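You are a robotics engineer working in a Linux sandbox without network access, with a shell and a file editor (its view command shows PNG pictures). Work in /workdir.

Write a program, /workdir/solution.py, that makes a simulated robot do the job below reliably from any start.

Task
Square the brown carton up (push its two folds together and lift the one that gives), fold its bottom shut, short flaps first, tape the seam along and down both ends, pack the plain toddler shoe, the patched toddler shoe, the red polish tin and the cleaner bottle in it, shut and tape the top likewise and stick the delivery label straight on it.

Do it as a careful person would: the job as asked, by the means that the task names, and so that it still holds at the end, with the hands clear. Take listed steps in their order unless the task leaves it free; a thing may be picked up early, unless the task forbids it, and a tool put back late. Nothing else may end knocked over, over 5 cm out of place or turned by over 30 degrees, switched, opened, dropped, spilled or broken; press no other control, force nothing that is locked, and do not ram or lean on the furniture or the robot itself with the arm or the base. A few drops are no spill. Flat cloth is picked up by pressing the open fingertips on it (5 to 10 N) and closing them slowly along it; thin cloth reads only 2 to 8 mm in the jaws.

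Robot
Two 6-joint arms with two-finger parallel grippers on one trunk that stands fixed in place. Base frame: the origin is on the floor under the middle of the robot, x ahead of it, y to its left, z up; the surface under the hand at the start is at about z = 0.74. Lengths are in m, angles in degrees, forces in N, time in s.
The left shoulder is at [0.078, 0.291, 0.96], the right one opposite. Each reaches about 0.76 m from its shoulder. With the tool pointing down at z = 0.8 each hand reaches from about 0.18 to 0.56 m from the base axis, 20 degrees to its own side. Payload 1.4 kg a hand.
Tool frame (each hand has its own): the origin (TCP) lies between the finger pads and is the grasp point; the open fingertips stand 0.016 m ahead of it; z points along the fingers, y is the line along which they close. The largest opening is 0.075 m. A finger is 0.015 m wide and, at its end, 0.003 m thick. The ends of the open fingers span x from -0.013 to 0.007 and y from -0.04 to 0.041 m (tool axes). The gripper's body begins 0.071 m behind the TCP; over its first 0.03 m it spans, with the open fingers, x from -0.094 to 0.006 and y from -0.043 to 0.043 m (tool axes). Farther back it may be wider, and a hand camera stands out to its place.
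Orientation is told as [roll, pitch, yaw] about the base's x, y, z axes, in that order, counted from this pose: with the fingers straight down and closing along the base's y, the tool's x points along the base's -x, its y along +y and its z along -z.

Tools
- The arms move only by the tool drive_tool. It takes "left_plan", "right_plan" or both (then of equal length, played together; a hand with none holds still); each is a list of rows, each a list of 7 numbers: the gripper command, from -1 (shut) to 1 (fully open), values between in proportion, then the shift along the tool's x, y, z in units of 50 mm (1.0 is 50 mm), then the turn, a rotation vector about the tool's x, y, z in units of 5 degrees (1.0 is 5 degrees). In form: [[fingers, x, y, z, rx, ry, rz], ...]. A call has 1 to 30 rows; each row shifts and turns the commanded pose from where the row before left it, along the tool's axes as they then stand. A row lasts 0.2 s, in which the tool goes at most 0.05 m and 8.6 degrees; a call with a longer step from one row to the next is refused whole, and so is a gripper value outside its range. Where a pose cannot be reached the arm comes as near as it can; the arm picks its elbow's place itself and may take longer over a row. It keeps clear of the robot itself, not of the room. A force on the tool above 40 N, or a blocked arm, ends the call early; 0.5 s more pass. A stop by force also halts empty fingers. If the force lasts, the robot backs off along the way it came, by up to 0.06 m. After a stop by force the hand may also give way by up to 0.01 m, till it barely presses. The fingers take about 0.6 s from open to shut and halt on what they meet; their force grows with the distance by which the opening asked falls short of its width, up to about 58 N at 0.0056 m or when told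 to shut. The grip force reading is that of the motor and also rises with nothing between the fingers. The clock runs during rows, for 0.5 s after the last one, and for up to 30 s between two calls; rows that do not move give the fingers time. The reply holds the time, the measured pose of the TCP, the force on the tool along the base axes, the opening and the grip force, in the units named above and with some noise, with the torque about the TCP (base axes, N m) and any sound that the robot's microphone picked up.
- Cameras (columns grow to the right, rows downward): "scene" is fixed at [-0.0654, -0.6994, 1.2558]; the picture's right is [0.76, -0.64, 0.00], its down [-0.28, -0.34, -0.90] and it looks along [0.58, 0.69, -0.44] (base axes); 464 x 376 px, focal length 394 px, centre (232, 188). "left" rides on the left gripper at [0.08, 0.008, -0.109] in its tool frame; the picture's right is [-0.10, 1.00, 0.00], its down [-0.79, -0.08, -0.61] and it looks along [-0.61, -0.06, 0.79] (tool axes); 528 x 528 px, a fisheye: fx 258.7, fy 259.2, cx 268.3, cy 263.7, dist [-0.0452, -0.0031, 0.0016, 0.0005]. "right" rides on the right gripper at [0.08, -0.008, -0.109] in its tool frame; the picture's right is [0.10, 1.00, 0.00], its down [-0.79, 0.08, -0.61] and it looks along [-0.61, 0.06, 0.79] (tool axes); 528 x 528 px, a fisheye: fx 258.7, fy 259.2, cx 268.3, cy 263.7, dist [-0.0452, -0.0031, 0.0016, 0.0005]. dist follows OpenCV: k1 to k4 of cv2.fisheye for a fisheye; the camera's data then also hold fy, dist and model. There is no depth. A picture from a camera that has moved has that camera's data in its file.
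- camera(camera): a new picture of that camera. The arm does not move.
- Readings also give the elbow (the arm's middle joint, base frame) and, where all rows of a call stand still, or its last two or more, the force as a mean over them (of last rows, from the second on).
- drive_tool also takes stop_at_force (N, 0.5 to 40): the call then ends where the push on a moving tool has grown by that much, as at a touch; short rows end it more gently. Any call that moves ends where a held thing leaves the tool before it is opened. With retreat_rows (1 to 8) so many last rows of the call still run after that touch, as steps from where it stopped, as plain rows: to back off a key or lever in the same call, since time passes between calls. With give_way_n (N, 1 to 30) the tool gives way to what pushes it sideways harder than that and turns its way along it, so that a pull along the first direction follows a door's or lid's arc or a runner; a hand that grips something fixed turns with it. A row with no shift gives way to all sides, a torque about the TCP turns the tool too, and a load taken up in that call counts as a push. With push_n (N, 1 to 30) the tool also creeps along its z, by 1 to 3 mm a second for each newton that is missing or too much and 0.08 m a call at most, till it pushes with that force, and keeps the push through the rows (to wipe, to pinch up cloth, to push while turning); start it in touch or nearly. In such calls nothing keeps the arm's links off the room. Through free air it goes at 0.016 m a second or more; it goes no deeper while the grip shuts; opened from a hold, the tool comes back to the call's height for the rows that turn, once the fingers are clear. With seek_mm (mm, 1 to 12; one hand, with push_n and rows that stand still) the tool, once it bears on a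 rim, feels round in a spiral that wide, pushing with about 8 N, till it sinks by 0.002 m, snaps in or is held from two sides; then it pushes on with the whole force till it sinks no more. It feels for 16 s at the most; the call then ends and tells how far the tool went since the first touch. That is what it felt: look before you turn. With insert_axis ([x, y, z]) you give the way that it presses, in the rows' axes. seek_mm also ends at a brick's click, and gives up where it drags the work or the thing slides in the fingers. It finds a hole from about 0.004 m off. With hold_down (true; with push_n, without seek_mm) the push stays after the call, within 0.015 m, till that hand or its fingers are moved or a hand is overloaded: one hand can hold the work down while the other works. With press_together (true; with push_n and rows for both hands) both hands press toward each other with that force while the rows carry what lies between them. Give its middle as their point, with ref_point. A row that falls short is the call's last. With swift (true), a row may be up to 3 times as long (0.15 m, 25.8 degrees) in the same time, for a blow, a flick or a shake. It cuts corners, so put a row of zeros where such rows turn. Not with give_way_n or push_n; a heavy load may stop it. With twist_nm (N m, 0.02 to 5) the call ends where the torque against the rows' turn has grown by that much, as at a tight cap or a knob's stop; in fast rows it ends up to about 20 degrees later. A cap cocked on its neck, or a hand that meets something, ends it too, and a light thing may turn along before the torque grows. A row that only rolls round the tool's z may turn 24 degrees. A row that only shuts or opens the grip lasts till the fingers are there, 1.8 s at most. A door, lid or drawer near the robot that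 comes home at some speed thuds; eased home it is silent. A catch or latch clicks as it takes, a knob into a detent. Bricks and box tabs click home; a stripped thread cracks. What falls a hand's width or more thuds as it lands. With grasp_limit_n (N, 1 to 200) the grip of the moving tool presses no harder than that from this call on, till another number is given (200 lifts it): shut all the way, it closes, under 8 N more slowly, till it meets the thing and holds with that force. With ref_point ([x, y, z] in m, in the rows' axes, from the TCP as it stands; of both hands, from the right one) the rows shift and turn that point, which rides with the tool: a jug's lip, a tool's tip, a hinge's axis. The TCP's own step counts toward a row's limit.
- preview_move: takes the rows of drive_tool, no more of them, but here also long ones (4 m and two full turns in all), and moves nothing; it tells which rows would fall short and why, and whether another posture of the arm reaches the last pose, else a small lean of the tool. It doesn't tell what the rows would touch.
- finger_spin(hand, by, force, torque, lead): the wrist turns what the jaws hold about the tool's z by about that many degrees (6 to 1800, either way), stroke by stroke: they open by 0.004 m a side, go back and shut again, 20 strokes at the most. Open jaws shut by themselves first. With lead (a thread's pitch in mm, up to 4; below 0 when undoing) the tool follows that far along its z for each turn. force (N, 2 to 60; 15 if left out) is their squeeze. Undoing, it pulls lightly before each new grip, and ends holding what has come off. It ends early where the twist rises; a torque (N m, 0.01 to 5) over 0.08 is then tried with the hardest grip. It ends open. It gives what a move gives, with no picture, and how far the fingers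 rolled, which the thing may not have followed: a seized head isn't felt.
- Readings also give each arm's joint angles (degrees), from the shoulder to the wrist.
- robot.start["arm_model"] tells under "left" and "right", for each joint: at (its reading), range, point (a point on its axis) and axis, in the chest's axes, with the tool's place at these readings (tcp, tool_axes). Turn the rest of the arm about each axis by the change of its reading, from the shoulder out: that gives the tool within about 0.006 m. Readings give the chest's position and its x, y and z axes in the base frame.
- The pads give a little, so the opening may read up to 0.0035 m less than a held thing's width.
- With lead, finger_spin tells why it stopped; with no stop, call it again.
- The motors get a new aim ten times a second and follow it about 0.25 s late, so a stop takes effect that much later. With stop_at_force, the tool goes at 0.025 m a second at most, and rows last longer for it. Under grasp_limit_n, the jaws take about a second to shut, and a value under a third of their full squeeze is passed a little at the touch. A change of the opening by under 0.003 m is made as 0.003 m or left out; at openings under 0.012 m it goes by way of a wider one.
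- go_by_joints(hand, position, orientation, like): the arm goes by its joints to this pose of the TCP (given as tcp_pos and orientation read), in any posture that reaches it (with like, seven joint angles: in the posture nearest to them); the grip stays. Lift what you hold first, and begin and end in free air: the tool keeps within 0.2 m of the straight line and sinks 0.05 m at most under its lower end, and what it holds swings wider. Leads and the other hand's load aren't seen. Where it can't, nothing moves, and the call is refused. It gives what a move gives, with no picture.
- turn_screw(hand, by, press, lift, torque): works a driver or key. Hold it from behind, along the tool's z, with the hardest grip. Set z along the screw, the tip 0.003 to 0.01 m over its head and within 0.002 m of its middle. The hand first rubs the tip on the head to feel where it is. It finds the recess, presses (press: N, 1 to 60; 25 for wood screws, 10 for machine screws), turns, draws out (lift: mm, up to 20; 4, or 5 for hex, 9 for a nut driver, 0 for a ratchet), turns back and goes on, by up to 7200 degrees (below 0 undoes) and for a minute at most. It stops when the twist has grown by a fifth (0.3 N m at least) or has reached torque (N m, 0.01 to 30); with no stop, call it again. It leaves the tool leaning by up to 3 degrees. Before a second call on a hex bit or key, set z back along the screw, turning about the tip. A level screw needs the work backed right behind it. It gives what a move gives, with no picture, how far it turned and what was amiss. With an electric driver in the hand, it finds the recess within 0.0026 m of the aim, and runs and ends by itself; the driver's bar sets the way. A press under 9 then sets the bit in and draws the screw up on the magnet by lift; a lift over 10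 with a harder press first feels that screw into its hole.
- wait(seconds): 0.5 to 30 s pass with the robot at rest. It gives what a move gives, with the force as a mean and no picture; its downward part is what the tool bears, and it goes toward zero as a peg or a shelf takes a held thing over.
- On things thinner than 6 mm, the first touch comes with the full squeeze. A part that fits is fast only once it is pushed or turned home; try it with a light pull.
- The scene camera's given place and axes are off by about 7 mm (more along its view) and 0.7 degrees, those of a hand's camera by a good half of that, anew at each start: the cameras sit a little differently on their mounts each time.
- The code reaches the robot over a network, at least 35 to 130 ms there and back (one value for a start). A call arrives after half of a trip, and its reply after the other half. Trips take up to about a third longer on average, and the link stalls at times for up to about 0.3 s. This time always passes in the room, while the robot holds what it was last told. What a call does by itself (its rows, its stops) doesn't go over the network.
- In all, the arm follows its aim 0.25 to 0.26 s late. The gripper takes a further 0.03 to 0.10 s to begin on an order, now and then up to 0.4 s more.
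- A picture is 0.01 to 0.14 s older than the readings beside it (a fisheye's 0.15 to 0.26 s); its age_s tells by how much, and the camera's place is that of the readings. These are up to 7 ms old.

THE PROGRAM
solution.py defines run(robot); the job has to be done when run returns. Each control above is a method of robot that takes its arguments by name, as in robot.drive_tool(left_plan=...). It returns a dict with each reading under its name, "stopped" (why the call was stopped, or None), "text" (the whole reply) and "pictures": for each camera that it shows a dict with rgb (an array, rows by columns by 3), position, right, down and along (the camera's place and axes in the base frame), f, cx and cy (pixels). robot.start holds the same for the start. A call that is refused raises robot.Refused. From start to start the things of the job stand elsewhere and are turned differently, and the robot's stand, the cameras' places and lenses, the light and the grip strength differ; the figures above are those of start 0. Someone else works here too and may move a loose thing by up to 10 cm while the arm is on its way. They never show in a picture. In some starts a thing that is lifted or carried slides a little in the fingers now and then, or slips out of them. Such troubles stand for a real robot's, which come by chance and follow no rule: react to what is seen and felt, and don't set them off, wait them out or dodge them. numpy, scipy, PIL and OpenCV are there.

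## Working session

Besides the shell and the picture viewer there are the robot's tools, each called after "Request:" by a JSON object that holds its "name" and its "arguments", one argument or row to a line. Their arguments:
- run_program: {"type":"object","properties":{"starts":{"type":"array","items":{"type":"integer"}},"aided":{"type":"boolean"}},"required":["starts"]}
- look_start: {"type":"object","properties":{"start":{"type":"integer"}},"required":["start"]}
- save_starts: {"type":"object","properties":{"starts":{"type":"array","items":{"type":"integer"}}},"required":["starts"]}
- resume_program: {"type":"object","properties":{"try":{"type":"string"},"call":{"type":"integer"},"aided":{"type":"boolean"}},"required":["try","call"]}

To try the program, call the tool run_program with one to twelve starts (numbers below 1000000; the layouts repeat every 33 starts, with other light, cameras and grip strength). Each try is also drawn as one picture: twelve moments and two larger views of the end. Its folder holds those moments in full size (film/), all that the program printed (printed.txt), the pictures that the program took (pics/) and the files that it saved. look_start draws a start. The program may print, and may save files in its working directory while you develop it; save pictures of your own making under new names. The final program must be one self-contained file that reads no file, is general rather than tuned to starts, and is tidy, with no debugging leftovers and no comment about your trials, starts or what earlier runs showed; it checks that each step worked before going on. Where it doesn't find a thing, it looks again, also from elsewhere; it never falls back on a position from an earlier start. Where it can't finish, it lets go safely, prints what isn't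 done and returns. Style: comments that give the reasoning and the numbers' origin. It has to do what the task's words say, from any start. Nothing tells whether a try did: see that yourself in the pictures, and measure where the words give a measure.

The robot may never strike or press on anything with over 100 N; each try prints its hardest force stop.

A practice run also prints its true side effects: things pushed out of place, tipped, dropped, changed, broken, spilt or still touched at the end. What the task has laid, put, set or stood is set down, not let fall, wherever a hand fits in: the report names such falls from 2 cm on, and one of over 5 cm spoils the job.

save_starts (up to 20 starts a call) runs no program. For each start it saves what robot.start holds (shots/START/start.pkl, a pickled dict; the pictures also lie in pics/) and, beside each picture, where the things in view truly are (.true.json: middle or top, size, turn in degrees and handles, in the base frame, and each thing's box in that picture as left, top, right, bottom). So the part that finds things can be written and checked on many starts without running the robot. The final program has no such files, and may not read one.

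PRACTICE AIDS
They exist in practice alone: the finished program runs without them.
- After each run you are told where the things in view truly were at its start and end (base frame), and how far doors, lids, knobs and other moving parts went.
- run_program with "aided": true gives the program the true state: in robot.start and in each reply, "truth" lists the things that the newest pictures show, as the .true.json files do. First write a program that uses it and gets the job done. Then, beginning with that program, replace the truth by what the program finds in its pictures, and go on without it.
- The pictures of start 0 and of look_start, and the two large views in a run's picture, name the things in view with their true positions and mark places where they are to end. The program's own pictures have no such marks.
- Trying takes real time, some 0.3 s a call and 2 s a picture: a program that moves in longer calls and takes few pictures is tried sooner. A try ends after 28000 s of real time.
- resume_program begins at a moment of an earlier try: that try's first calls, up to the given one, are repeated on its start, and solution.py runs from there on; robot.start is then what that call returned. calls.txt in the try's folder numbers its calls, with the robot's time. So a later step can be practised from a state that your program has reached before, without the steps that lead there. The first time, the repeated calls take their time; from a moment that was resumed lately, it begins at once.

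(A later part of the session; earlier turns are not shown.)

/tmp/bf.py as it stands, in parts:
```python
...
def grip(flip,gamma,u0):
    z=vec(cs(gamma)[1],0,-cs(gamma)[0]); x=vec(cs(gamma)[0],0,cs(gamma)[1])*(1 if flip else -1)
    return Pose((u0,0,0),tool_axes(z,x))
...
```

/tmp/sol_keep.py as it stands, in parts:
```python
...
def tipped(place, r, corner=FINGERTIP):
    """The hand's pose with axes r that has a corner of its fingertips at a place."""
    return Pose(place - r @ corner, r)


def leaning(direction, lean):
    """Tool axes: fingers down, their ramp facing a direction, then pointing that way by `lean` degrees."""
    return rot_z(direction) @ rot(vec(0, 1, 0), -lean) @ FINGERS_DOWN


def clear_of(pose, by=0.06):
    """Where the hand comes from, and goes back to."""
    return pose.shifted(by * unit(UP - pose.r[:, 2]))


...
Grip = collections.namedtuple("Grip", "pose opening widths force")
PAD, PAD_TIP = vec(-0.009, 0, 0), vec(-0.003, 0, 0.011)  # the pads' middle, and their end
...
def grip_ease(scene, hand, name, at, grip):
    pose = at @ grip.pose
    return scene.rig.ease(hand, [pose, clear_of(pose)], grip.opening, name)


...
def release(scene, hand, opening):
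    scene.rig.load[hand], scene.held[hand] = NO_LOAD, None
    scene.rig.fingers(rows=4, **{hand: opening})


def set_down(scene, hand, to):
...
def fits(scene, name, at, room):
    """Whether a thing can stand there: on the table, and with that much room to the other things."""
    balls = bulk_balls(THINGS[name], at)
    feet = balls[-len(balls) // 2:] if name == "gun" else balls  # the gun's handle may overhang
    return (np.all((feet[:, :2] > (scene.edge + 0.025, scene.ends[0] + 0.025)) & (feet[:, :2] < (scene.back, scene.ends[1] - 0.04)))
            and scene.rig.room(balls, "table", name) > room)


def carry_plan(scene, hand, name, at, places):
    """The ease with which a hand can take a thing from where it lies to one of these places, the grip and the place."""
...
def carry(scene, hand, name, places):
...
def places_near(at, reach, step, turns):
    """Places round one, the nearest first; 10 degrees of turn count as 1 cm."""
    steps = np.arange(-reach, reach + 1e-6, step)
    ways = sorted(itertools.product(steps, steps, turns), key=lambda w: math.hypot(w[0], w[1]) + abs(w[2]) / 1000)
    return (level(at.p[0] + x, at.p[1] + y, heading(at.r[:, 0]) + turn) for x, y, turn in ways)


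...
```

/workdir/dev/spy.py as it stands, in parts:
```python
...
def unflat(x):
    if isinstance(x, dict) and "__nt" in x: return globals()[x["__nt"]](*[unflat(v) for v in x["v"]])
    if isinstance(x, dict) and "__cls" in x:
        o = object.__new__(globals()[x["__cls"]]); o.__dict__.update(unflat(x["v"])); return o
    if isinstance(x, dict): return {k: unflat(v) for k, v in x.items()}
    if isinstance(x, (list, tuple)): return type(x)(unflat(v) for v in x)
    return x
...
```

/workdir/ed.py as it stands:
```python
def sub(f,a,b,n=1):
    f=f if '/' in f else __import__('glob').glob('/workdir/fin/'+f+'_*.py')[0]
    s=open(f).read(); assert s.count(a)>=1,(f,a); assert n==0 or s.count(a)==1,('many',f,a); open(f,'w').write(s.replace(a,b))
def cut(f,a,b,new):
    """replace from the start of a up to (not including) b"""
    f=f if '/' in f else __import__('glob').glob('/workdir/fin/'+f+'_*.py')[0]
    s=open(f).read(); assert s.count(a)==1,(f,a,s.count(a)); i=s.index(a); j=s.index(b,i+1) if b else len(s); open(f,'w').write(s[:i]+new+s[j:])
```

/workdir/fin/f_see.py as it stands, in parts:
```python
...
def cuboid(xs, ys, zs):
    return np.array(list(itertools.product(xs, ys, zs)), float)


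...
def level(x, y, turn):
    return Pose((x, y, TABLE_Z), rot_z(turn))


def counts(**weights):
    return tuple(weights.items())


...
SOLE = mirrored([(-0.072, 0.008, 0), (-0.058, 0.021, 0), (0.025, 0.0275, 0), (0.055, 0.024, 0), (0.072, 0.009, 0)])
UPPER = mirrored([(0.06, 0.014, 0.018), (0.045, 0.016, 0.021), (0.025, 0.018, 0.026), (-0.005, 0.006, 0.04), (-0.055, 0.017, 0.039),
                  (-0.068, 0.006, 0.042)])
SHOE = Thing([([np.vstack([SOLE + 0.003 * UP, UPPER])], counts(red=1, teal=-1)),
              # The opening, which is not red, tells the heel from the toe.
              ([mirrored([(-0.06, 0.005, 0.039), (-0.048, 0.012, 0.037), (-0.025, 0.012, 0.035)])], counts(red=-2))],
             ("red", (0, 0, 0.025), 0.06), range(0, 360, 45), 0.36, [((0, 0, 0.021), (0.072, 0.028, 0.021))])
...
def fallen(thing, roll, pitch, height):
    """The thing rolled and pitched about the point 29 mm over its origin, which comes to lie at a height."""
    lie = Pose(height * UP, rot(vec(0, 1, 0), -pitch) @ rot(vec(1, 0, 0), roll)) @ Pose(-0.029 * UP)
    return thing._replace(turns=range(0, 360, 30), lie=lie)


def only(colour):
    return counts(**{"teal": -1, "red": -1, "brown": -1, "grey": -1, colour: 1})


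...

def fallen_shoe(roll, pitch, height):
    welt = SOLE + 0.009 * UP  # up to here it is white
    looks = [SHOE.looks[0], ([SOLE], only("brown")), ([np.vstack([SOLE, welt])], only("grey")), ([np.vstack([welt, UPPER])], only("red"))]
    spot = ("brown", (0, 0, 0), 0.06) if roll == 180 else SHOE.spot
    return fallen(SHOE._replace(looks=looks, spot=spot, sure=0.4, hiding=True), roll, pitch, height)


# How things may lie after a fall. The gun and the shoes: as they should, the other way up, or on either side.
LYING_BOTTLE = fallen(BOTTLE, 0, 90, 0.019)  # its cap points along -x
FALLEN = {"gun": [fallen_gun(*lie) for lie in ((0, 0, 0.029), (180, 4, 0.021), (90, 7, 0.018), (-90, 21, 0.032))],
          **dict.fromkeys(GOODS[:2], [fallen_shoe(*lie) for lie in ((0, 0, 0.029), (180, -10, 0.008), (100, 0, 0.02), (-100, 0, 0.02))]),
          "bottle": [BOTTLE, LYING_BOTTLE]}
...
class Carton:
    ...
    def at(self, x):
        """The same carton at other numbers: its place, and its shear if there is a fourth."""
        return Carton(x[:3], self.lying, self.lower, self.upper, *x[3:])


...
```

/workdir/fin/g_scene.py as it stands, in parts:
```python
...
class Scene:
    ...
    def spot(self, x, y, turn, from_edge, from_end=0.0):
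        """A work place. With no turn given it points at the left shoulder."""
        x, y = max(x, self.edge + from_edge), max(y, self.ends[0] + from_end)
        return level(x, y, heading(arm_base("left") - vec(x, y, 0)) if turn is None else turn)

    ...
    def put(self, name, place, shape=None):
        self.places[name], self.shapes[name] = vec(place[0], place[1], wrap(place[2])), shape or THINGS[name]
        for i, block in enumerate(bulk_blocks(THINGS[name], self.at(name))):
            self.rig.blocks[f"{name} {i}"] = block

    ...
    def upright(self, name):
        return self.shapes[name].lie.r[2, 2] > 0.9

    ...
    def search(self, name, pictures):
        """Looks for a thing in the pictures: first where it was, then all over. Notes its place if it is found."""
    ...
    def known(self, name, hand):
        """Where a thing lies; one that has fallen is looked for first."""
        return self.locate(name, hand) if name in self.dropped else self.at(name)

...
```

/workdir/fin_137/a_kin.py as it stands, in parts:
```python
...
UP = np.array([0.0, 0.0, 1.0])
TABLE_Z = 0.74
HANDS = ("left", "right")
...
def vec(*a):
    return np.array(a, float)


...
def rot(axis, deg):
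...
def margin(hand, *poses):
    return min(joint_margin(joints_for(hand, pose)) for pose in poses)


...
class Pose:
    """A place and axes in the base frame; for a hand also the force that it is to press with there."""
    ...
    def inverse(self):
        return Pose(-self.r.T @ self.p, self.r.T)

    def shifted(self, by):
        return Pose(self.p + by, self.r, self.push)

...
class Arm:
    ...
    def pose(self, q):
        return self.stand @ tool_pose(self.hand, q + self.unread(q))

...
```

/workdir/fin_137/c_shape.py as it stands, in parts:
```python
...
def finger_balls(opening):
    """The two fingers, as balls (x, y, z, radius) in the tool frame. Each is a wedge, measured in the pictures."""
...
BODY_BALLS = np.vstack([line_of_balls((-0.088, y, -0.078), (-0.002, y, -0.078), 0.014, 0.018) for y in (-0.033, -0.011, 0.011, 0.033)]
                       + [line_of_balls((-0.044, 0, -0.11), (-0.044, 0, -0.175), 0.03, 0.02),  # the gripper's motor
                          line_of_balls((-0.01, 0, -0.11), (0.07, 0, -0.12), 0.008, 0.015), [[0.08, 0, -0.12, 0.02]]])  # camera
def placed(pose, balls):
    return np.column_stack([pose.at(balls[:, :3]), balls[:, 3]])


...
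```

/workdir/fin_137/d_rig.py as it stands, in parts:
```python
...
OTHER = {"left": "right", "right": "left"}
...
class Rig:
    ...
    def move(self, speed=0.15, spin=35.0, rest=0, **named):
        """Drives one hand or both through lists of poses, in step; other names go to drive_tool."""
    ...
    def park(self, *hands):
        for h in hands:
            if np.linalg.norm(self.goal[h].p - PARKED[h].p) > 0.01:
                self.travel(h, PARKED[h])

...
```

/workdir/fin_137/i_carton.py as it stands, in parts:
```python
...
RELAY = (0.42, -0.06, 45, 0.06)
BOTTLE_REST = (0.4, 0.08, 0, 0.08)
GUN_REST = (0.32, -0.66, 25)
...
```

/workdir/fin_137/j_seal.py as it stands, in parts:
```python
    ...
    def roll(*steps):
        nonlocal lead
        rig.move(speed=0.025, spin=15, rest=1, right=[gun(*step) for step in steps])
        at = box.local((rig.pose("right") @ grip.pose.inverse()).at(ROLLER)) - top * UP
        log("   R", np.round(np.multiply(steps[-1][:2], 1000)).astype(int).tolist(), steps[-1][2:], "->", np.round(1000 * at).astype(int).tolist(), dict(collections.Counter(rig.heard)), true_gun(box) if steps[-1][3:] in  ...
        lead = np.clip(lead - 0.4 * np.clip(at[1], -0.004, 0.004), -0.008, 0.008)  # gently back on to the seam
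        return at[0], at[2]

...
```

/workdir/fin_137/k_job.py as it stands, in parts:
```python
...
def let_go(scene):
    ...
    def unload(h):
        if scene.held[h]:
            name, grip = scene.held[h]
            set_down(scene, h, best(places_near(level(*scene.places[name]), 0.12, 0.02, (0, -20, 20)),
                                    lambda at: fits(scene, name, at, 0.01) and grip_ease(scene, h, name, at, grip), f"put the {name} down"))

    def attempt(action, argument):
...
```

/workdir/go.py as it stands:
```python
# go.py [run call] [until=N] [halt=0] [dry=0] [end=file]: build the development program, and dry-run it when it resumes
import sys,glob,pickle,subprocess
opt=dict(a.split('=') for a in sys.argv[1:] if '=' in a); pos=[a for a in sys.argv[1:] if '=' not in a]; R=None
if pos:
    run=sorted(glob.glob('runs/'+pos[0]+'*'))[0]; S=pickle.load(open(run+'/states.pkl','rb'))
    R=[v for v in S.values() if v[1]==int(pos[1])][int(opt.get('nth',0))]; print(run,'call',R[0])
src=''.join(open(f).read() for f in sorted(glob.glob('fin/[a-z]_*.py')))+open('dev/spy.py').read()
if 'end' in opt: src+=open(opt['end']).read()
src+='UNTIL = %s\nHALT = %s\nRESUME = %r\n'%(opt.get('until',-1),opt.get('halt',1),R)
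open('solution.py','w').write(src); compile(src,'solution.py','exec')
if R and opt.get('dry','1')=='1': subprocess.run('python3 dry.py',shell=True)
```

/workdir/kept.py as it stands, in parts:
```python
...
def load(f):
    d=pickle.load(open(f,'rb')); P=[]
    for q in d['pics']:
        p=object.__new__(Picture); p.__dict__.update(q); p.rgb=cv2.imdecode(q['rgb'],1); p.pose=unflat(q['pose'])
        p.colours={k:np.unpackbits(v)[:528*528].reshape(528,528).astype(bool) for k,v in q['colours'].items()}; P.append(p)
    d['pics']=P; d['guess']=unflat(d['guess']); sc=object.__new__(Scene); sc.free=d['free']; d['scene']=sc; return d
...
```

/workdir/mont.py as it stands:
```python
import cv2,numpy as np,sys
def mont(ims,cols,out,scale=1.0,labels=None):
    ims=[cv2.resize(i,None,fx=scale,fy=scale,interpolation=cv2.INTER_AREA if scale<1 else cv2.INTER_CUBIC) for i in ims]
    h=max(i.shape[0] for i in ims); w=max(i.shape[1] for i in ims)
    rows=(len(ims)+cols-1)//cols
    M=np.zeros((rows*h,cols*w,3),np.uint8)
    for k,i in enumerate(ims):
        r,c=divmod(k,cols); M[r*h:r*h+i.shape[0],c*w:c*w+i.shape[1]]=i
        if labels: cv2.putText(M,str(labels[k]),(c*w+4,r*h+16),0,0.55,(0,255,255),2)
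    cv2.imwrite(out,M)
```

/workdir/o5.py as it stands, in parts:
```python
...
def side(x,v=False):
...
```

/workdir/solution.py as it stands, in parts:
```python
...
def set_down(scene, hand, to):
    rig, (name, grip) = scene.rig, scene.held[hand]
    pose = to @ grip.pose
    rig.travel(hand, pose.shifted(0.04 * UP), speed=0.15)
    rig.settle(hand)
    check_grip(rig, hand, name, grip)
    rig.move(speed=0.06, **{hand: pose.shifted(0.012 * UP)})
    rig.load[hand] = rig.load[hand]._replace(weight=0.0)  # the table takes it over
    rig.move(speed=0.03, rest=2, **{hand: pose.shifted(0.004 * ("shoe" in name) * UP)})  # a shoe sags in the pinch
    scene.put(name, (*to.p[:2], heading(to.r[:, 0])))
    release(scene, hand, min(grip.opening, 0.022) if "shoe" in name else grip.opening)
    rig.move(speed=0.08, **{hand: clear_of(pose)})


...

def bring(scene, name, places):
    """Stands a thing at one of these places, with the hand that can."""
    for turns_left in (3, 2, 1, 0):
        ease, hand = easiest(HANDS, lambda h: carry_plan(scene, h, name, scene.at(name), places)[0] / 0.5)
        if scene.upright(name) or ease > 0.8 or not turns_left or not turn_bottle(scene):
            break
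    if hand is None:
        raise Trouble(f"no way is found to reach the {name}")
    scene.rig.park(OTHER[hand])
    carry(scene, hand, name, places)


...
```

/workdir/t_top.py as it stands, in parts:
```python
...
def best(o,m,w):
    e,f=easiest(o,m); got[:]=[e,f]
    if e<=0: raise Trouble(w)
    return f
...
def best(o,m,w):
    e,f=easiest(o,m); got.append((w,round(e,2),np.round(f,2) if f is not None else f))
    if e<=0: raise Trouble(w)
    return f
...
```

View /workdir/v/m1.png

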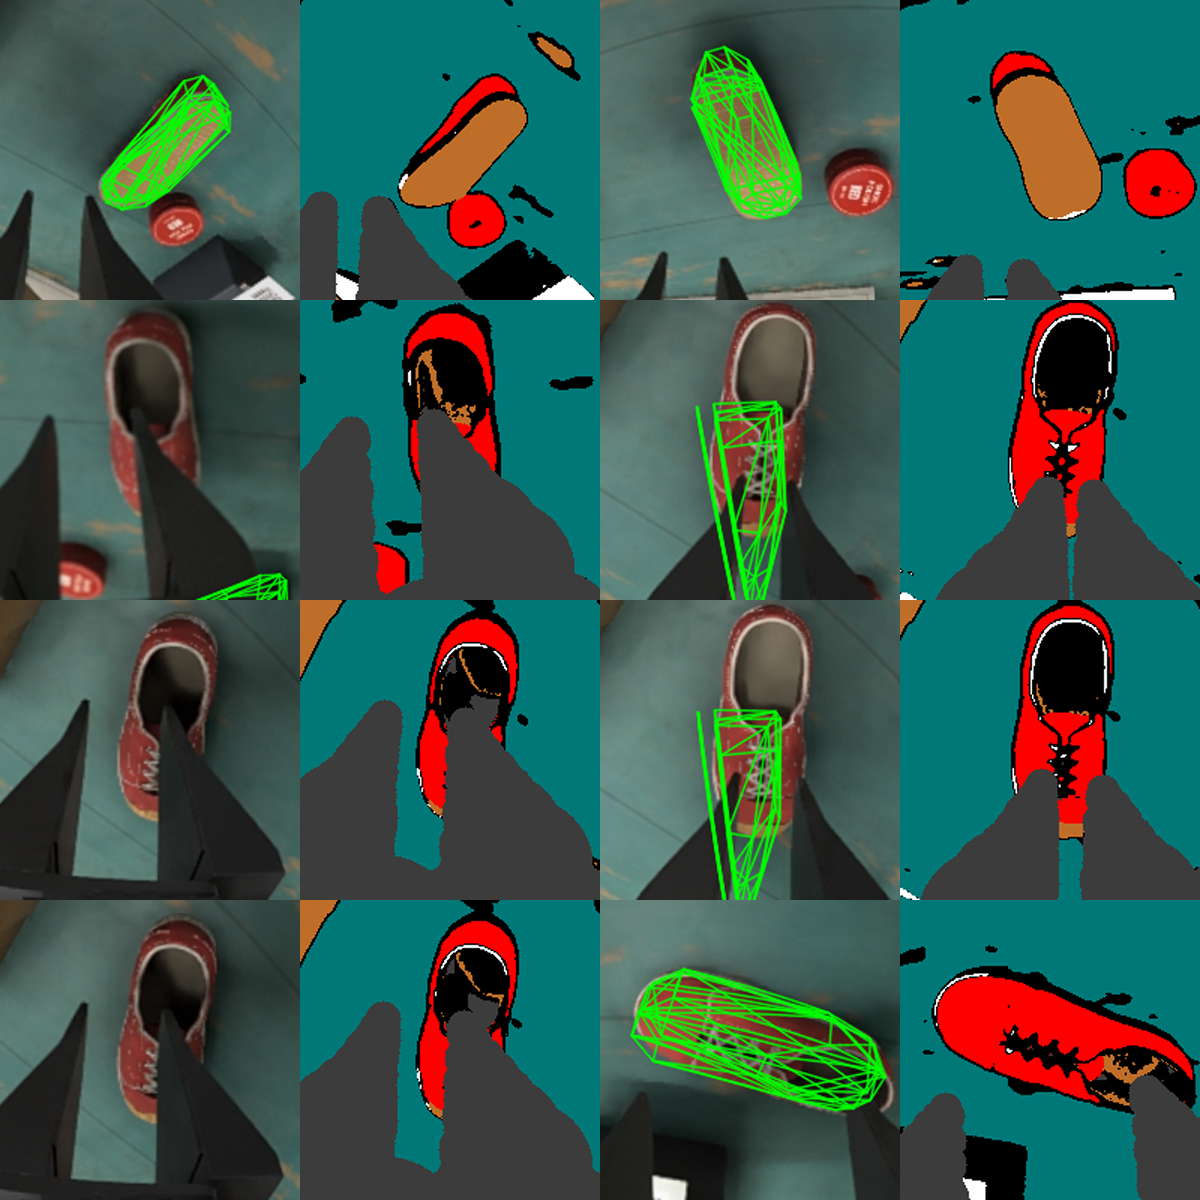

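```bash
cd /workdir && cat dev/spy.py | cut -c1-220
```

```text
# ---- development only ----
import pickle, zlib, time, traceback
np.set_printoptions(precision=4, suppress=True, linewidth=200)
LOG = open("log.txt", "w"); STATES = {}; SPY = None
def log(*a): print(*a, file=LOG, flush=True)
def flat(x):
    n = type(x).__name__
    if n in ("Load", "Grip", "Thing"): return {"__nt": n, "v": [flat(v) for v in x]}
    if n in ("Pose", "Arm", "Carton", "Rig", "Scene"): return {"__cls": n, "v": {k: flat(v) for k, v in x.__dict__.items() if k not in ("robot", "reply", "heard")}}
    if isinstance(x, dict): return {k: flat(v) for k, v in x.items()}
    if isinstance(x, (list, tuple)): return type(x)(flat(v) for v in x)
    return x
def unflat(x):
    if isinstance(x, dict) and "__nt" in x: return globals()[x["__nt"]](*[unflat(v) for v in x["v"]])
    if isinstance(x, dict) and "__cls" in x:
        o = object.__new__(globals()[x["__cls"]]); o.__dict__.update(unflat(x["v"])); return o
    if isinstance(x, dict): return {k: unflat(v) for k, v in x.items()}
    if isinstance(x, (list, tuple)): return type(x)(unflat(v) for v in x)
    return x
TAKEN = {"label"}
class Spy:
    def __init__(s, robot):
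        s.robot, s.start, s.Refused, s.n, s.truth, s.now, s.rig, s.said = robot, robot.start, robot.Refused, 0, {}, {}, None, ""
        s.note(robot.start)
    def note(s, r):
        if r.get("truth"):
            s.now = {t["name"].replace("brown carton ", ""): t for t in r["truth"]}
            for n, t in s.now.items():
                if n in s.truth and "flap" not in n and "wall" not in n and "inside" not in n and "cone" not in n and "centre" in t and n != "brown carton":
                    mine = next((k for k, v in dict(TRUE, gun="red tape gun").items() if v == n), None)
                    d = np.subtract(t["centre"], s.truth[n]["centre"])
                    if np.linalg.norm(d[:2]) > 0.008 and not (mine in TAKEN): log("   MOVED", n, np.round(1000 * d), "tilt", t.get("tilt"))
                    if mine in TAKEN and not any(v and v[0] == mine for v in s.scene.held.values()) and mine != "label": TAKEN.discard(mine)
            s.truth.update(s.now)
        if s.rig: TAKEN.update(v[0] for v in s.scene.held.values() if v); TAKEN.update(GOODS if max(v[1] for v in STATES.values() or [(0, 0)]) > 17 else ())
    def angles(s):
        return " ".join("%s=%.0f" % ("".join(w[:2] if i == 0 else w[0] for i, w in enumerate(n.split())), t["now"]) for n, t in sorted(s.now.items()) if "now" in t and abs(t["now"]) > 3 and n not in ("back wall", "right 
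    def __getattr__(s, name):
        def call(**k):
            r = getattr(s.robot, name)(**k); s.n += 1; s.note(r)
            if name == "camera":
                log("#%d cam %s" % (s.n, k["camera"]), s.angles() if s.angles() != s.said else ""); s.said = s.angles()
            elif name != "wait":
                t = "#%d" % s.n
                for h in HANDS:
                    if h + "_plan" in k and s.rig:
                        t += " %s%s F%s o%.0f e%s" % (h[0].upper(), np.round(1000 * np.array(r[h + "_tcp_pos"])).astype(int).tolist(), np.round(r[h + "_ft_force"]).astype(int).tolist(), r[h + "_opening"] * 1000,
                                                      np.round((r[h + "_tcp_pos"] - s.rig.aim[h].p) * 1000).astype(int).tolist())
                extra = [l for l in r["text"].split("\n") if not l.startswith(("clock", "left_", "right_", "chest", "left joints", "right joints", "truth"))]
                log(t.replace(", ", ","), *["!" + e[:150] for e in extra if e])
            return r
        return call
def spied(robot):
    global SPY
    SPY = Spy(robot)
    if RESUME: SPY.start = dict(SPY.start, pictures={h: dict(rgb=0, right=[1,0,0], down=[0,1,0], along=[0,0,1], position=[0,0,0], f=1, fy=1, cx=1, cy=1, dist=[0]) for h in HANDS})
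    return SPY
def resumed(scene):
    rig = scene.rig; done = 0
    if RESUME:
        SPY.n, done, blob = RESUME; old = unflat(pickle.loads(zlib.decompress(blob)))
        fresh = dict(rig.blocks); rig.__dict__.update(old.__dict__.pop("rig").__dict__); scene.__dict__.update(old.__dict__); rig.blocks.update(fresh)
        if "shapes" not in old.__dict__:
            done = done + (done > 7) + (done > 9) + (done > 18) + (done > 20)
            if scene.home is not None:
                keep_ = dict(rig.blocks); scene.remove("carton"); scene.room = work_room(scene); rig.blocks = keep_
        if "untaped" not in old.__dict__: scene.untaped = scene.hold is not None
        if "ends" not in old.__dict__: y = table_grid(CELL)[scene.free][:, 1]; scene.ends = (y.min(), y.max())
        if "wall" not in rig.blocks: rig.blocks["wall"] = wall_at(table_grid(CELL)[scene.free][:, 1].max() + 0.045)
    SPY.rig = rig; SPY.scene = scene; SPY.first = done
    if "dev_start" in globals(): done = dev_start(scene)
    return done
def checkpoint(scene, done):
    log("== %d %s  call %d t%.0f cpu%.0f" % (done, STEPS[done][0], SPY.n, scene.rig.reply["clock"], time.process_time()))
    STATES[SPY.n] = (SPY.n, done, zlib.compress(pickle.dumps(flat(scene)))); pickle.dump(STATES, open("states.pkl", "wb"))
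    if done == UNTIL and "dev_end" in globals(): dev_end(scene)
    return done == UNTIL
def halted(scene, trouble):
    log("TROUBLE", "" if isinstance(trouble, Trouble) else "BUG " + repr(trouble), trouble, "|", " < ".join(f.name for f in traceback.extract_tb(trouble.__traceback__)[:0:-1] if f.name[0] != "<"))
    if not DRY:
        for c in ("scene", "left", "right"): SPY.camera(camera=c)
    return HALT
TRUE = {"plain shoe": "plain toddler shoe", "patched shoe": "patched toddler shoe", "tin": "red polish tin", "bottle": "cleaner bottle", "label": "delivery label"}
def true_place(name):
    T = SPY.now
    if name in TRUE and TRUE[name] in T: t = T[TRUE[name]]; return vec(*t["centre"][:2], t["yaw"] + 90), t["centre"][2], t.get("tilt", 0)
    if name == "gun" and "red tape gun" in T: t = T["red tape gun"]; return vec(*t["handles"][0][:2], t["yaw"]), t["handles"][0][2], t.get("tilt", 0)
    if name == "carton" and "brown carton" in T:
        t = T["brown carton"]; e = vec(*cs(t["yaw"])); return vec(*(t["centre"][:2] + 0.085 * e), t["yaw"]), 0, 0
    if name == "box" and "brown carton" in T and "back wall" in T:
        return vec(*(np.add(T["brown carton"]["centre"], T["back wall"]["centre"]) / 2)[:2], T["brown carton"]["yaw"]), 0, 0
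def compare(name, x):
    if x is None: return None
    x = x.place if name == "box" else x; t = true_place(name); out = "%.3f %.3f %.0f" % tuple(x)
    if t is None: return out
    d = x - t[0]; turn = 0 if name in ("tin", "bottle") else (d[2] + 90) % 180 - 90 if name == "box" else wrap(d[2])
    return out + " off %.0f %.0f %.0f" % (*d[:2] * 1000, turn) + (" tilt %s" % t[2] if t[2] > 3 else "")
def peek(name, frame):
    if not SPY.truth or DRY: return ""
    SPY.camera(camera="right"); t = true_place(name)
    return name if t is None else "%s %s turn %.0f tilt %s" % (name, np.round(1000 * frame.local((*t[0][:2], t[1]))), wrap(t[0][2] - heading(frame.r[:, 0])), t[2])
DRY = False
def watch(*what):
    if not SPY.truth or DRY: return
    SPY.camera(camera="scene"); t = SPY.now.get("brown carton")
    if t: log("   watch", *what, np.round(1000 * np.array(t["centre"])).astype(int).tolist(), "y%.0f t%s" % (t["yaw"], t.get("tilt", 0)))
def keep(name, pictures, guess, x):
    if DRY or not KEEP: return
    pics = [dict(rgb=cv2.imencode(".png", p.rgb)[1], pose=flat(p.pose), f=p.f, c=p.c, angles=p.angles, radii=p.radii, colours={k: np.packbits(v) for k, v in p.colours.items()}) for p in pictures]
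    pickle.dump(dict(name=name, pics=pics, guess=flat(guess), x=x, truth=SPY.now, free=SPY.scene.free), open("fit_%03d_%s.pkl" % (SPY.n, name.replace(" ", "_")), "wb"))
KEEP = True
def felt(rig, hand):
    q, load = rig.joints(hand), rig.load[hand]
    lag = joints_for(hand, rig.aim[hand]) - q - give_under(hand, q, load.middle, load.weight * UP) - rig.trim[hand]
    G = np.array([give_under(hand, q, load.point, e) for e in np.eye(3)]).T
    W = vec(0.1, 0.1, 0.1, 1, 1, 1) * JOINT_STIFFNESS
    return np.linalg.lstsq(G * W[:, None], lag * W, rcond=None)[0]
def true_box(box):
    if not SPY.truth or DRY: return ""
    SPY.camera(camera="scene"); t = SPY.now.get("brown carton")
    return "" if not t else "wall %s y%.0f t%s" % (np.round(1000 * box.local(t["centre"])).astype(int).tolist(), wrap(t["yaw"] - heading(box.r[:, 0])), t.get("tilt"))
def tips(box, **corner):
    rig = SPY.rig
    out = " ".join("%s%s" % (h[0].upper(), np.round(1000 * box.local(rig.pose(h).at(c))).astype(int).tolist()) for h, c in corner.items())
    if not SPY.truth or DRY: return out
    SPY.camera(camera="scene"); t = true_place("box")
    w = SPY.now.get("brown carton")
    return out + (" box %s" % np.round(1000 * box.local((*t[0][:2], TABLE_Z))[:2]).astype(int).tolist() if t else "") + (" y%.1f t%s" % ((w["yaw"] - heading(box.r[:, 0]) + 90) % 180 - 90, w.get("tilt")) if w else "")
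_cmd = Rig._command; OVER = {}
def _command(s, h, goal):
    q, load = s.arms[h].readings(goal), s.load[h]
    if q is not None and STATES and not DRY:
        q = q + s.trim[h] + give_under(h, q, load.middle, load.weight * UP) + give_under(h, q, load.point, goal.push)
        o = np.maximum(JOINT_LO - q, q - JOINT_HI); k = (list(STATES.values())[-1][1], h)
        if o.max() > OVER.get(k, 1) + 1: OVER[k] = o.max(); log("   OVER", h, "joint", o.argmax(), o.max().round(1), goal.p.round(3))
    return _cmd(s, h, goal)
Rig._command = _command
def true_gun(box):
    if not SPY.truth or DRY: return ""
    SPY.camera(camera="scene"); t = SPY.now.get("red tape gun"); w = SPY.now.get("brown carton")
    if not t or not w: return ""
    a, b = box.local(t["handles"][0]), box.local(t["centre"])
    return "gunf %.0f %.0f roller %.0f wall %s y%.0f" % (1000 * a[1], 1000 * b[1], 1000 * (a[1] + 2.42 * (b[1] - a[1])), np.round(1000 * box.local(w["centre"])[:2]).astype(int).tolist(), wrap(w["yaw"] - heading(box.r[:, 
```

```bash
cd /workdir && python3 - <<'E'
from ed import *
sub('f','''[fallen_shoe(*lie) for lie in ((0, 0, 0.029), (180, -10, 0.008), (100, 0, 0.02), (-100, 0, 0.02))]),''','''[SHOE] + [fallen_shoe(*lie) for lie in ((180, -10, 0.008), (100, 0, 0.02), (-100, 0, 0.02))]),''')
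sub('h','''    release(scene, hand, min(grip.opening, 0.022) if "shoe" in name else grip.opening)
    rig.move(speed=0.08, **{hand: clear_of(pose)})
''','''    release(scene, hand, grip.opening - 0.007 * ("shoe" in name))
    if abs(pose.r[2, 1]) > 0.5:  # one finger is under the thing
        rig.move(speed=0.04, **{hand: pose @ Pose((0, 0, -0.045))})
    rig.move(speed=0.08, **{hand: clear_of(rig.goal[hand])})
''')
sub('h','''def bring(scene, name, places):
    """Stands a thing at one of these places, with the hand that can."""
    for turns_left in (3, 2, 1, 0):
''','''def roll_shoe(scene, name):
    """Takes a fallen shoe across its heel, and lets it go rolled by 60 degrees toward its sole: it sinks on to its next side."""
    lie = scene.shapes[name].lie
    hold = lie.at((-0.03, 0, 0.02)) * (1, 1, 0) + 0.03 * UP
    grips = [Grip(lie.inverse() @ tipped(hold, leaning(end, lean), PAD_TIP), 0.066, (0.03, 0.056), 30) for lean in (0, 20, -20, 35, 48) for end in (0, 180)]
    rolls = [Pose((0, 0, 0), rot(vec(1, 0, 0), angle)) @ lie for angle in (60, -60)]
    rolls = [roll.shifted((0.006 - roll.at(np.vstack([SOLE, UPPER]))[:, 2].min()) * UP) for roll in rolls if roll.r[2, 2] > lie.r[2, 2]]
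    near = (at for at in places_near(scene.spot(*RIGHTING), 0.2, 0.05, range(-150, 181, 30)) if fits(scene, name, at, 0.045))
    places = [at @ roll for at in itertools.islice(near, 150) for roll in rolls]
    hand = best(HANDS, lambda h: carry_plan(scene, h, name, scene.at(name), places, grips)[0] / 0.5, f"turn the {name} over")
    scene.rig.park(OTHER[hand])
    carry(scene, hand, name, places, grips)
    scene.dropped.add(name)
    scene.known(name, hand)


def bring(scene, name, places):
    """Stands a thing at one of these places, with the hand that can."""
    for _ in range(4):
        if "shoe" in name and not scene.upright(name):
            roll_shoe(scene, name)
    for turns_left in (3, 2, 1, 0):
''')
sub('h','''        if scene.upright(name) or ease > 0.8 or not turns_left''','''        if name != "bottle" or scene.upright(name) or ease > 0.8 or not turns_left''')
sub('h','BOTTLE_REST','RIGHTING')
sub('i','BOTTLE_REST = (0.4, 0.08, 0, 0.08)','RIGHTING = (0.4, 0.08, 0, 0.08)  # of goods that have fallen over')
sub('k','''            set_down(scene, h, best(places_near(level(*scene.places[name]), 0.12, 0.02, (0, -20, 20)),
                                    lambda at: fits(scene, name, at, 0.01) and grip_ease(scene, h, name, at, grip), f"put the {name} down"))
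''','''            places = (at @ scene.shapes[name].lie for at in places_near(level(*scene.places[name]), 0.12, 0.02, (0, -20, 20)))
            set_down(scene, h, best(places, lambda at: fits(scene, name, at, 0.01) and grip_ease(scene, h, name, at, grip), f"put the {name} down"))
''')
E
python3 go.py 137_start203 15 nth=2 halt=1 until=16 dry=0
```

```text
runs/137_start203 call 483
```

Request:
{"name": "resume_program", "arguments": {
  "try": "137_start203",
  "call": 483,
  "aided": true
}}

```text
start 203: the program ran to its end; ended at 820 s after 9 calls; force stops 2, the hardest at 40 N; side effects: none; picture: runs/138_start203/film.png
truly, at the start (base frame, m): brown carton middle [0.316, -0.095, 0.742], turned -75.0 degrees; plain toddler shoe middle [0.241, 0.279, 0.761], turned 169.0 degrees; brown carton inside top [0.268, -0.108, 0.828], turned -75.0 degrees; patched toddler shoe middle [0.339, 0.152, 0.761], turned -87.0 degrees; red polish tin middle [0.491, 0.035, 0.752], turned 109.0 degrees; cleaner bottle middle [0.351, 0.262, 0.784], turned -148.0 degrees; delivery label middle [0.508, 0.217, 0.815], turned -92.0 degrees; brown carton left wall middle [0.307, -0.061, 0.749], turned to 2.0 degrees (shut 90.0, open 0.0); brown carton left bottom flap middle [0.215, -0.086, 0.749], turned to 0.0 degrees (shut 90.0, open 0.0); brown carton front bottom flap middle [0.221, -0.121, 0.742], turned to 0.0 degrees (shut 90.0, open 0.0); brown carton left top flap middle [0.399, -0.036, 0.749], turned to 0.0 degrees (shut 90.0, open 0.0); brown carton front top flap middle [0.412, -0.069, 0.742], turned to 0.0 degrees (shut 90.0, open 0.0); brown carton back wall middle [0.361, -0.259, 0.752], turned to 178.0 degrees (shut 90.0,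 open 0.0); brown carton back bottom flap middle [0.266, -0.285, 0.752], turned to 0.0 degrees (shut 90.0, open 0.0); label feeder middle [0.534, 0.216, 0.777], turned -92.0 degrees; brown carton back top flap middle [0.456, -0.233, 0.752], turned to 0.0 degrees (shut 90.0, open 0.0)
truly, at the end (base frame, m): brown carton middle [0.503, -0.279, 0.797], turned -82.0 degrees; plain toddler shoe middle [0.466, -0.249, 0.768], turned 6.0 degrees; patched toddler shoe middle [0.435, 0.008, 0.756], turned 97.0 degrees; red polish tin middle [0.491, 0.09, 0.752], turned -11.0 degrees; cleaner bottle middle [0.351, 0.262, 0.784], turned -148.0 degrees; delivery label middle [0.508, 0.217, 0.815], turned -92.0 degrees; brown carton left top flap middle [0.399, -0.168, 0.892], turned to -0.0 degrees (shut 90.0, open 0.0); brown carton left wall middle [0.399, -0.168, 0.797], turned to 91.8 degrees (shut 90.0, open 0.0); brown carton front top flap middle [0.496, -0.28, 0.896], turned to 8.2 degrees (shut 90.0, open 0.0); brown carton back top flap middle [0.331, -0.298, 0.896], turned to 0.9 degrees (shut 90.0, open 0.0); label feeder middle [0.534, 0.216, 0.777], turned -92.0 degrees; brown carton back wall middle [0.33, -0.298, 0.797], turned to 88.2 degrees (shut 90.0, open 0.0); carton leaflet middle [0.739, -0.096, 0.873], turned -96.0 degrees; brown carton right bottom flap middle [0.429, -0.366, 0.746], turned to 90.0 degrees (shut 90.0, open 0.0); brown carton right top flap middle [0.433, -0.409, 0.892], turned to 0.0 degrees (shut 90.0, open 0.0); brown carton right wall middle [0.433, -0.409, 0.797], turned to 91.8 degrees (shut 90.0, open 0.0)
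truly, parts that move: brown carton left wall turns from 90 (shut) to 0 (open) degrees: 2 at the start, 2 to 135 on the way, 91.8 at the end; brown carton left bottom flap turns from 90 (shut) to 0 (open) degrees: 0 at the start, 0 to 155.2 on the way, 90 at the end; brown carton front bottom flap turns from 90 (shut) to 0 (open) degrees: 0 at the start, -2.2 to 90.3 on the way, 90.2 at the end; brown carton left top flap turns from 90 (shut) to 0 (open) degrees: 0 at the start, 0 to 0 on the way, -0 at the end; brown carton front top flap turns from 90 (shut) to 0 (open) degrees: 0 at the start, -9.9 to 9.3 on the way, 8.2 at the end; brown carton back wall turns from 90 (shut) to 0 (open) degrees: 178 at the start, 45 to 178 on the way, 88.2 at the end; brown carton back bottom flap turns from 90 (shut) to 0 (open) degrees: 0 at the start, -9.6 to 90.3 on the way, 90.2 at the end; brown carton back top flap turns from 90 (shut) to 0 (open) degrees: 0 at the start, 0 to 4.8 on the way, 0.9 at the end
Trying to pack the patched shoe: no way is found to turn the patched shoe over
```

```bash
cd /workdir && cat runs/138_start203/log.txt | cut -c1-150; cat > t_roll.py <<'E'
from kept import *
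S=pickle.load(open('runs/137_start203/states.pkl','rb')); scene=unflat(pickle.loads(zlib.decompress(S[483][2])))
name='patched shoe'; scene.put(name,(0.424,0.009,5),FALLEN[name][1]); rig=scene.rig
lie = scene.shapes[name].lie
hold = lie.at((-0.03, 0, 0.02)) * (1, 1, 0) + 0.03 * UP
hows=[(lean,end) for lean in (0, 20, -20, 35, 48) for end in (0, 180)]
grips = [Grip(lie.inverse() @ tipped(hold, leaning(end, lean), PAD_TIP), 0.066, (0.03, 0.056), 30) for lean,end in hows]
rolls = [Pose((0, 0, 0), rot(vec(1, 0, 0), angle)) @ lie for angle in (60, -60)]
rolls = [roll.shifted((0.006 - roll.at(np.vstack([SOLE, UPPER]))[:, 2].min()) * UP) for roll in rolls if roll.r[2, 2] > lie.r[2, 2]]
near = [at for at in places_near(scene.spot(*RIGHTING), 0.2, 0.05, range(-150, 181, 30)) if fits(scene, name, at, 0.045)]
print(len(near), sorted({tuple(a.p[:2].round(2)) for a in near}))
for how,g in zip(hows,grips):
    pose=near[0]@rolls[0]@g.pose
    print(how,[round(grip_ease(scene,h,name,scene.at(name),g),2) for h in HANDS],[round(max(margin(h,at@r@g.pose) for at in near for r in rolls)) for h in HANDS], [round(max(grip_ease(scene,h,name,at@r,g) for at in near for r in rolls),2) for h in HANDS],
     round(1000*(placed(pose,np.vstack([finger_balls(.066)]))@vec(0,0,1,-1)-TABLE_Z).min()),round(1000*(placed(pose,BODY_BALLS)@vec(0,0,1,-1)-TABLE_Z).min()))
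E
python3 t_roll.py | sed 's/np.float64//g'
```

```text
== 15 pack the patched shoe  call 483 t807 cpu1
#484 R[416,-97,937] F[-4,-4,-1] o20 e[-3,1,2] !stops so far: 2, the hardest at 40 N
#486 cam right babf=90 frbf=90 frtf=8 lebf=90 lew=92
#487 R[382,-2,914] F[-5,-5,0] o20 e[-2,-1,1] !stops so far: 2, the hardest at 40 N
#489 cam right 
   search patched shoe 0.527 -0.252 135 off 92 -260 -52 tilt 170 q1.27 [-0.2  0.  -1. ]
TROUBLE  no way is found to turn the patched shoe over | best < roll_shoe < bring < pack
#490 cam scene 
#491 cam left frtf=8 lew=92 ribf=90
#492 cam right 
120 [((0.25), (-0.07)), ((0.25), (-0.02)), ((0.25), (0.03)), ((0.25), (0.08)), ((0.25), (0.13)), ((0.25), (0.18)), ((0.25), (0.23)), ((0.25), (0.28)), ((0.3), (-0.07)), ((0.3), (-0.02)), ((0.3), (0.03)), ((0.3), (0.08)), ((0.3), (0.13)), ((0.35), (-0.07)), ((0.35), (-0.02)), ((0.35), (0.03)), ((0.35), (0.08)), ((0.35), (0.13)), ((0.4), (-0.07)), ((0.4), (-0.02)), ((0.45), (-0.07)), ((0.45), (-0.02)), ((0.5), (-0.07)), ((0.55), (-0.07))]
(0, 0) [1, 1] [41, 47] [0.08, 0.08] 0 35
(0, 180) [-0.99, -1.77] [41, 48] [0.08, 0.08] 0 35
(20, 0) [1, 1] [44, 43] [0.0, 0.0] 0 32
(20, 180) [-1.71, -2.39] [45, 44] [0.0, 0.0] 0 32
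(-20, 0) [-7.5, -7.5] [37, 37] [-0.01, -0.02] -2 18
(-20, 180) [-0.57, -1.44] [42, 40] [-0.0, -0.09] -2 18
(35, 0) [1, 1] [38, 43] [0.02, 0.02] 0 27
(35, 180) [-7.5, -7.5] [42, 44] [0.02, 0.02] 0 27
(48, 0) [1, 1] [41, 39] [0.09, 0.09] 0 20
(48, 180) [-7.5, -7.5] [41, 40] [0.09, 0.09] 0 20
```

```bash
cd /workdir && python3 - <<'E'
from ed import *
cut('f','def fallen_shoe','\n\n# How things may lie','''def fallen_shoe(roll, pitch, height):
    """The sole has the carton's colour, so brown on the ground round it counts against it."""
    shoe, welt = fallen(SHOE, roll, pitch, height), SOLE + 0.009 * UP  # up to here it is white
    ground = shoe.lie.inverse().at(cuboid((-0.085, 0.085), (-0.042, 0.042), (-0.015,)))  # low enough for the rest to hide it
    looks = [SHOE.looks[0], ([SOLE], only("brown")), ([np.vstack([SOLE, welt])], only("grey")), ([np.vstack([welt, UPPER])], only("red")),
             ([ground], counts(brown=-0.7))]
    return shoe._replace(looks=looks, spot=("brown", (0, 0, 0), 0.06) if roll == 180 else SHOE.spot, sure=0.45, hiding=True)
''')
sub('h','* (1, 1, 0) + 0.03 * UP','* (1, 1, 0) + 0.032 * UP')
sub('h','(0.006 - roll.at','(0.008 - roll.at')
E
cat > t_shoe2.py <<'E'
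from kept import *
import time
def log(*a): print(*a)
def compare(n,x): return np.round(x,3) if x is not None else None
run=sorted(glob.glob('runs/'+sys.argv[1]+'*'))[0]; S=pickle.load(open(run+'/states.pkl','rb'))
for f in sorted(glob.glob(run+'/fit_*shoe*')):
    n=int(f.split('fit_')[1].split('_')[0]); d=load(f)
    if 'packed' in f or len(d['pics'])<int(sys.argv[2]): continue
    scene=unflat(pickle.loads(zlib.decompress(S[max(k for k in S if k<=n)][2]))); name=d['name']; T=d['truth'].get(name.replace(' ',' toddler '))
    scene.places[name]=d['guess']; scene.dropped.add(name); t=time.time()
    print(f[5:],len(d['pics']),T and (T['centre'],T['yaw'],T.get('tilt')),end=''); scene.search(name,d['pics']); print('   %.1fs'%(time.time()-t))
E
python3 t_shoe2.py 138 2; python3 t_shoe2.py 137_start203 2 | head -12
```

```text
138_start203/fit_489_patched_shoe.pkl 2 ([0.435, 0.008, 0.756], 97.0, 170)137_start203/fit_489_patched_shoe.pkl 2 ([0.435, 0.008, 0.756], 97.0, 170)Traceback (most recent call last):
  File "/workdir/t_shoe2.py", line 11, in <module>
    print(f[5:],len(d['pics']),T and (T['centre'],T['yaw'],T.get('tilt')),end=''); scene.search(name,d['pics']); print('   %.1fs'%(time.time()-t))
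                                                                                   ~~~~~~~~~~~~^^^^^^^^^^^^^^^^
  File "<string>", line 1146, in search
  File "<string>", line 2578, in compare
  File "<string>", line 2569, in true_place
AttributeError: 'NoneType' object has no attribute 'now'
Traceback (most recent call last):
  File "/workdir/t_shoe2.py", line 11, in <module>
    print(f[5:],len(d['pics']),T and (T['centre'],T['yaw'],T.get('tilt')),end=''); scene.search(name,d['pics']); print('   %.1fs'%(time.time()-t))
                                                                                   ~~~~~~~~~~~~^^^^^^^^^^^^^^^^
  File "<string>", line 1146, in search
  File "<string>", line 2578, in compare
  File "<string>", line 2569, in true_place
AttributeError: 'NoneType' object has no attribute 'now'
```

```bash
cd /workdir && sed -i 's/^def log(\*a): print(\*a)/import kept; kept.log=print/; s/^def compare(n,x): return \(.*\)/kept.compare=lambda n,x: \1/' t_shoe2.py && python3 t_shoe2.py 138 2; python3 t_shoe2.py 137_start203 2 | head -12
```

```text
138_start203/fit_489_patched_shoe.pkl 2 ([0.435, 0.008, 0.756], 97.0, 170)   search patched shoe [0.421 0.01  5.938] q0.82 [-0.2  0.  -1. ]
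   6.1s
137_start203/fit_489_patched_shoe.pkl 2 ([0.435, 0.008, 0.756], 97.0, 170)   search patched shoe [  0.537  -0.25  138.75 ] q0.60 [-0.2  0.  -1. ]
   5.9s
137_start203/fit_492_patched_shoe.pkl 3 ([0.435, 0.008, 0.756], 97.0, 170)   search patched shoe [  0.509  -0.224 144.688] q0.91 [-0.2  0.  -1. ]
   7.4s
137_start203/fit_495_patched_shoe.pkl 4 ([0.435, 0.008, 0.756], 97.0, 170)   search patched shoe [  0.535  -0.248 140.   ] q0.45 [-0.2  0.  -1. ]
   8.0s
137_start203/fit_498_patched_shoe.pkl 5 ([0.435, 0.008, 0.756], 97.0, 170)   search patched shoe [  0.537  -0.263 142.5  ] q0.41 [-0.2  0.  -1. ]
   9.8s
137_start203/fit_540_patched_shoe.pkl 2 ([0.435, 0.008, 0.756], 97.0, 170)   search patched shoe [  0.49   -0.197 162.812] q1.25 [-0.2  0.  -1. ]
   7.2s
137_start203/fit_543_patched_shoe.pkl 3 ([0.435, 0.008, 0.756], 97.0, 170)   search patched shoe [  0.432   0.045 180.   ] q0.23 [ 0.   1.  -0.2]
   8.8s
```

```bash
cd /workdir && cat fin/b_cam.py; sed -n 1,60p fin/a_kin.py
```

```text
class Picture:
    """A hand camera's fisheye picture with its lens and pose: maps between pixels and places."""

    def __init__(self, data):
        self.rgb = np.asarray(data["rgb"])
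        u, _, vt = np.linalg.svd(np.column_stack([data["right"], data["down"], data["along"]]))
        self.pose = Pose(data["position"], u @ vt)
        self.f = vec(data["f"], data["fy"])
        self.c = vec(data["cx"], data["cy"]) - 0.5  # the pixels' middles lie on whole numbers here
        self.angles = np.linspace(0, 1.6, 400)
        self.radii = self.angles * (1 + sum(k * self.angles ** (2 * i + 2) for i, k in enumerate(data["dist"])))

    def pixels(self, points):
        q = self.pose.local(points)
        out = np.maximum(np.hypot(q[..., :1], q[..., 1:2]), 1e-12)
        return q[..., :2] / out * np.interp(np.arctan2(out, q[..., 2:]), self.angles, self.radii) * self.f + self.c

    def rays(self, pixels):
        q = (np.asarray(pixels, float) - self.c) / self.f
        out = np.maximum(np.hypot(q[..., :1], q[..., 1:]), 1e-12)
        angle = np.interp(out, self.radii, self.angles)
        return np.concatenate([q / out * np.sin(angle), np.cos(angle)], axis=-1) @ self.pose.r.T

    def sample(self, image, points):
        """The values of an image of this picture's size where the points show in it."""
        at = self.pixels(points).astype(np.float32)
        return cv2.remap(image, at[..., 0], at[..., 1], cv2.INTER_LINEAR)
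"""Makes up a flat carton, packs it, seals it and labels it, with two soft arms and the cameras on their hands.

The readings of such arms are degrees off, so the program first calibrates both of them on the scuffs in the table's
paint, and from then on plans in true poses (Arm, Rig). Things are found by fitting their outlines to the colours in
the pictures (fit, Scene). The job is the list STEPS at the end: each step checks its own result and raises Trouble,
upon which the hands let go, look again and repeat it. Lengths are in m, angles in degrees, forces in N.
"""
import collections
import contextlib
import functools
import itertools
import math
import re
import numpy as np
import cv2
from scipy import ndimage, spatial
from scipy.spatial.transform import Rotation

UP = np.array([0.0, 0.0, 1.0])
TABLE_Z = 0.74
HANDS = ("left", "right")
SIDE = {"left": 1.0, "right": -1.0}
FINGERS_DOWN = np.diag([-1.0, 1.0, -1.0])  # the tool's axes at orientation [0, 0, 0]


def vec(*a):
    return np.array(a, float)


def unit(v):
    v = np.asarray(v, float)
    return v / math.sqrt(v @ v)


def cross(a, b):
    return vec(a[1] * b[2] - a[2] * b[1], a[2] * b[0] - a[0] * b[2], a[0] * b[1] - a[1] * b[0])


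def cs(deg):
    return math.cos(math.radians(deg)), math.sin(math.radians(deg))


def rot(axis, deg):
    x, y, z = unit(axis)
    c, s = cs(deg)
    k = 1 - c
    return np.array([[c + x * x * k, x * y * k - z * s, x * z * k + y * s],
                     [x * y * k + z * s, c + y * y * k, y * z * k - x * s],
                     [x * z * k - y * s, y * z * k + x * s, c + z * z * k]])


def rot_z(deg):
    return rot(UP, deg)


def wrap(deg):
    return (deg + 180.0) % 360.0 - 180.0


def heading(v):
```

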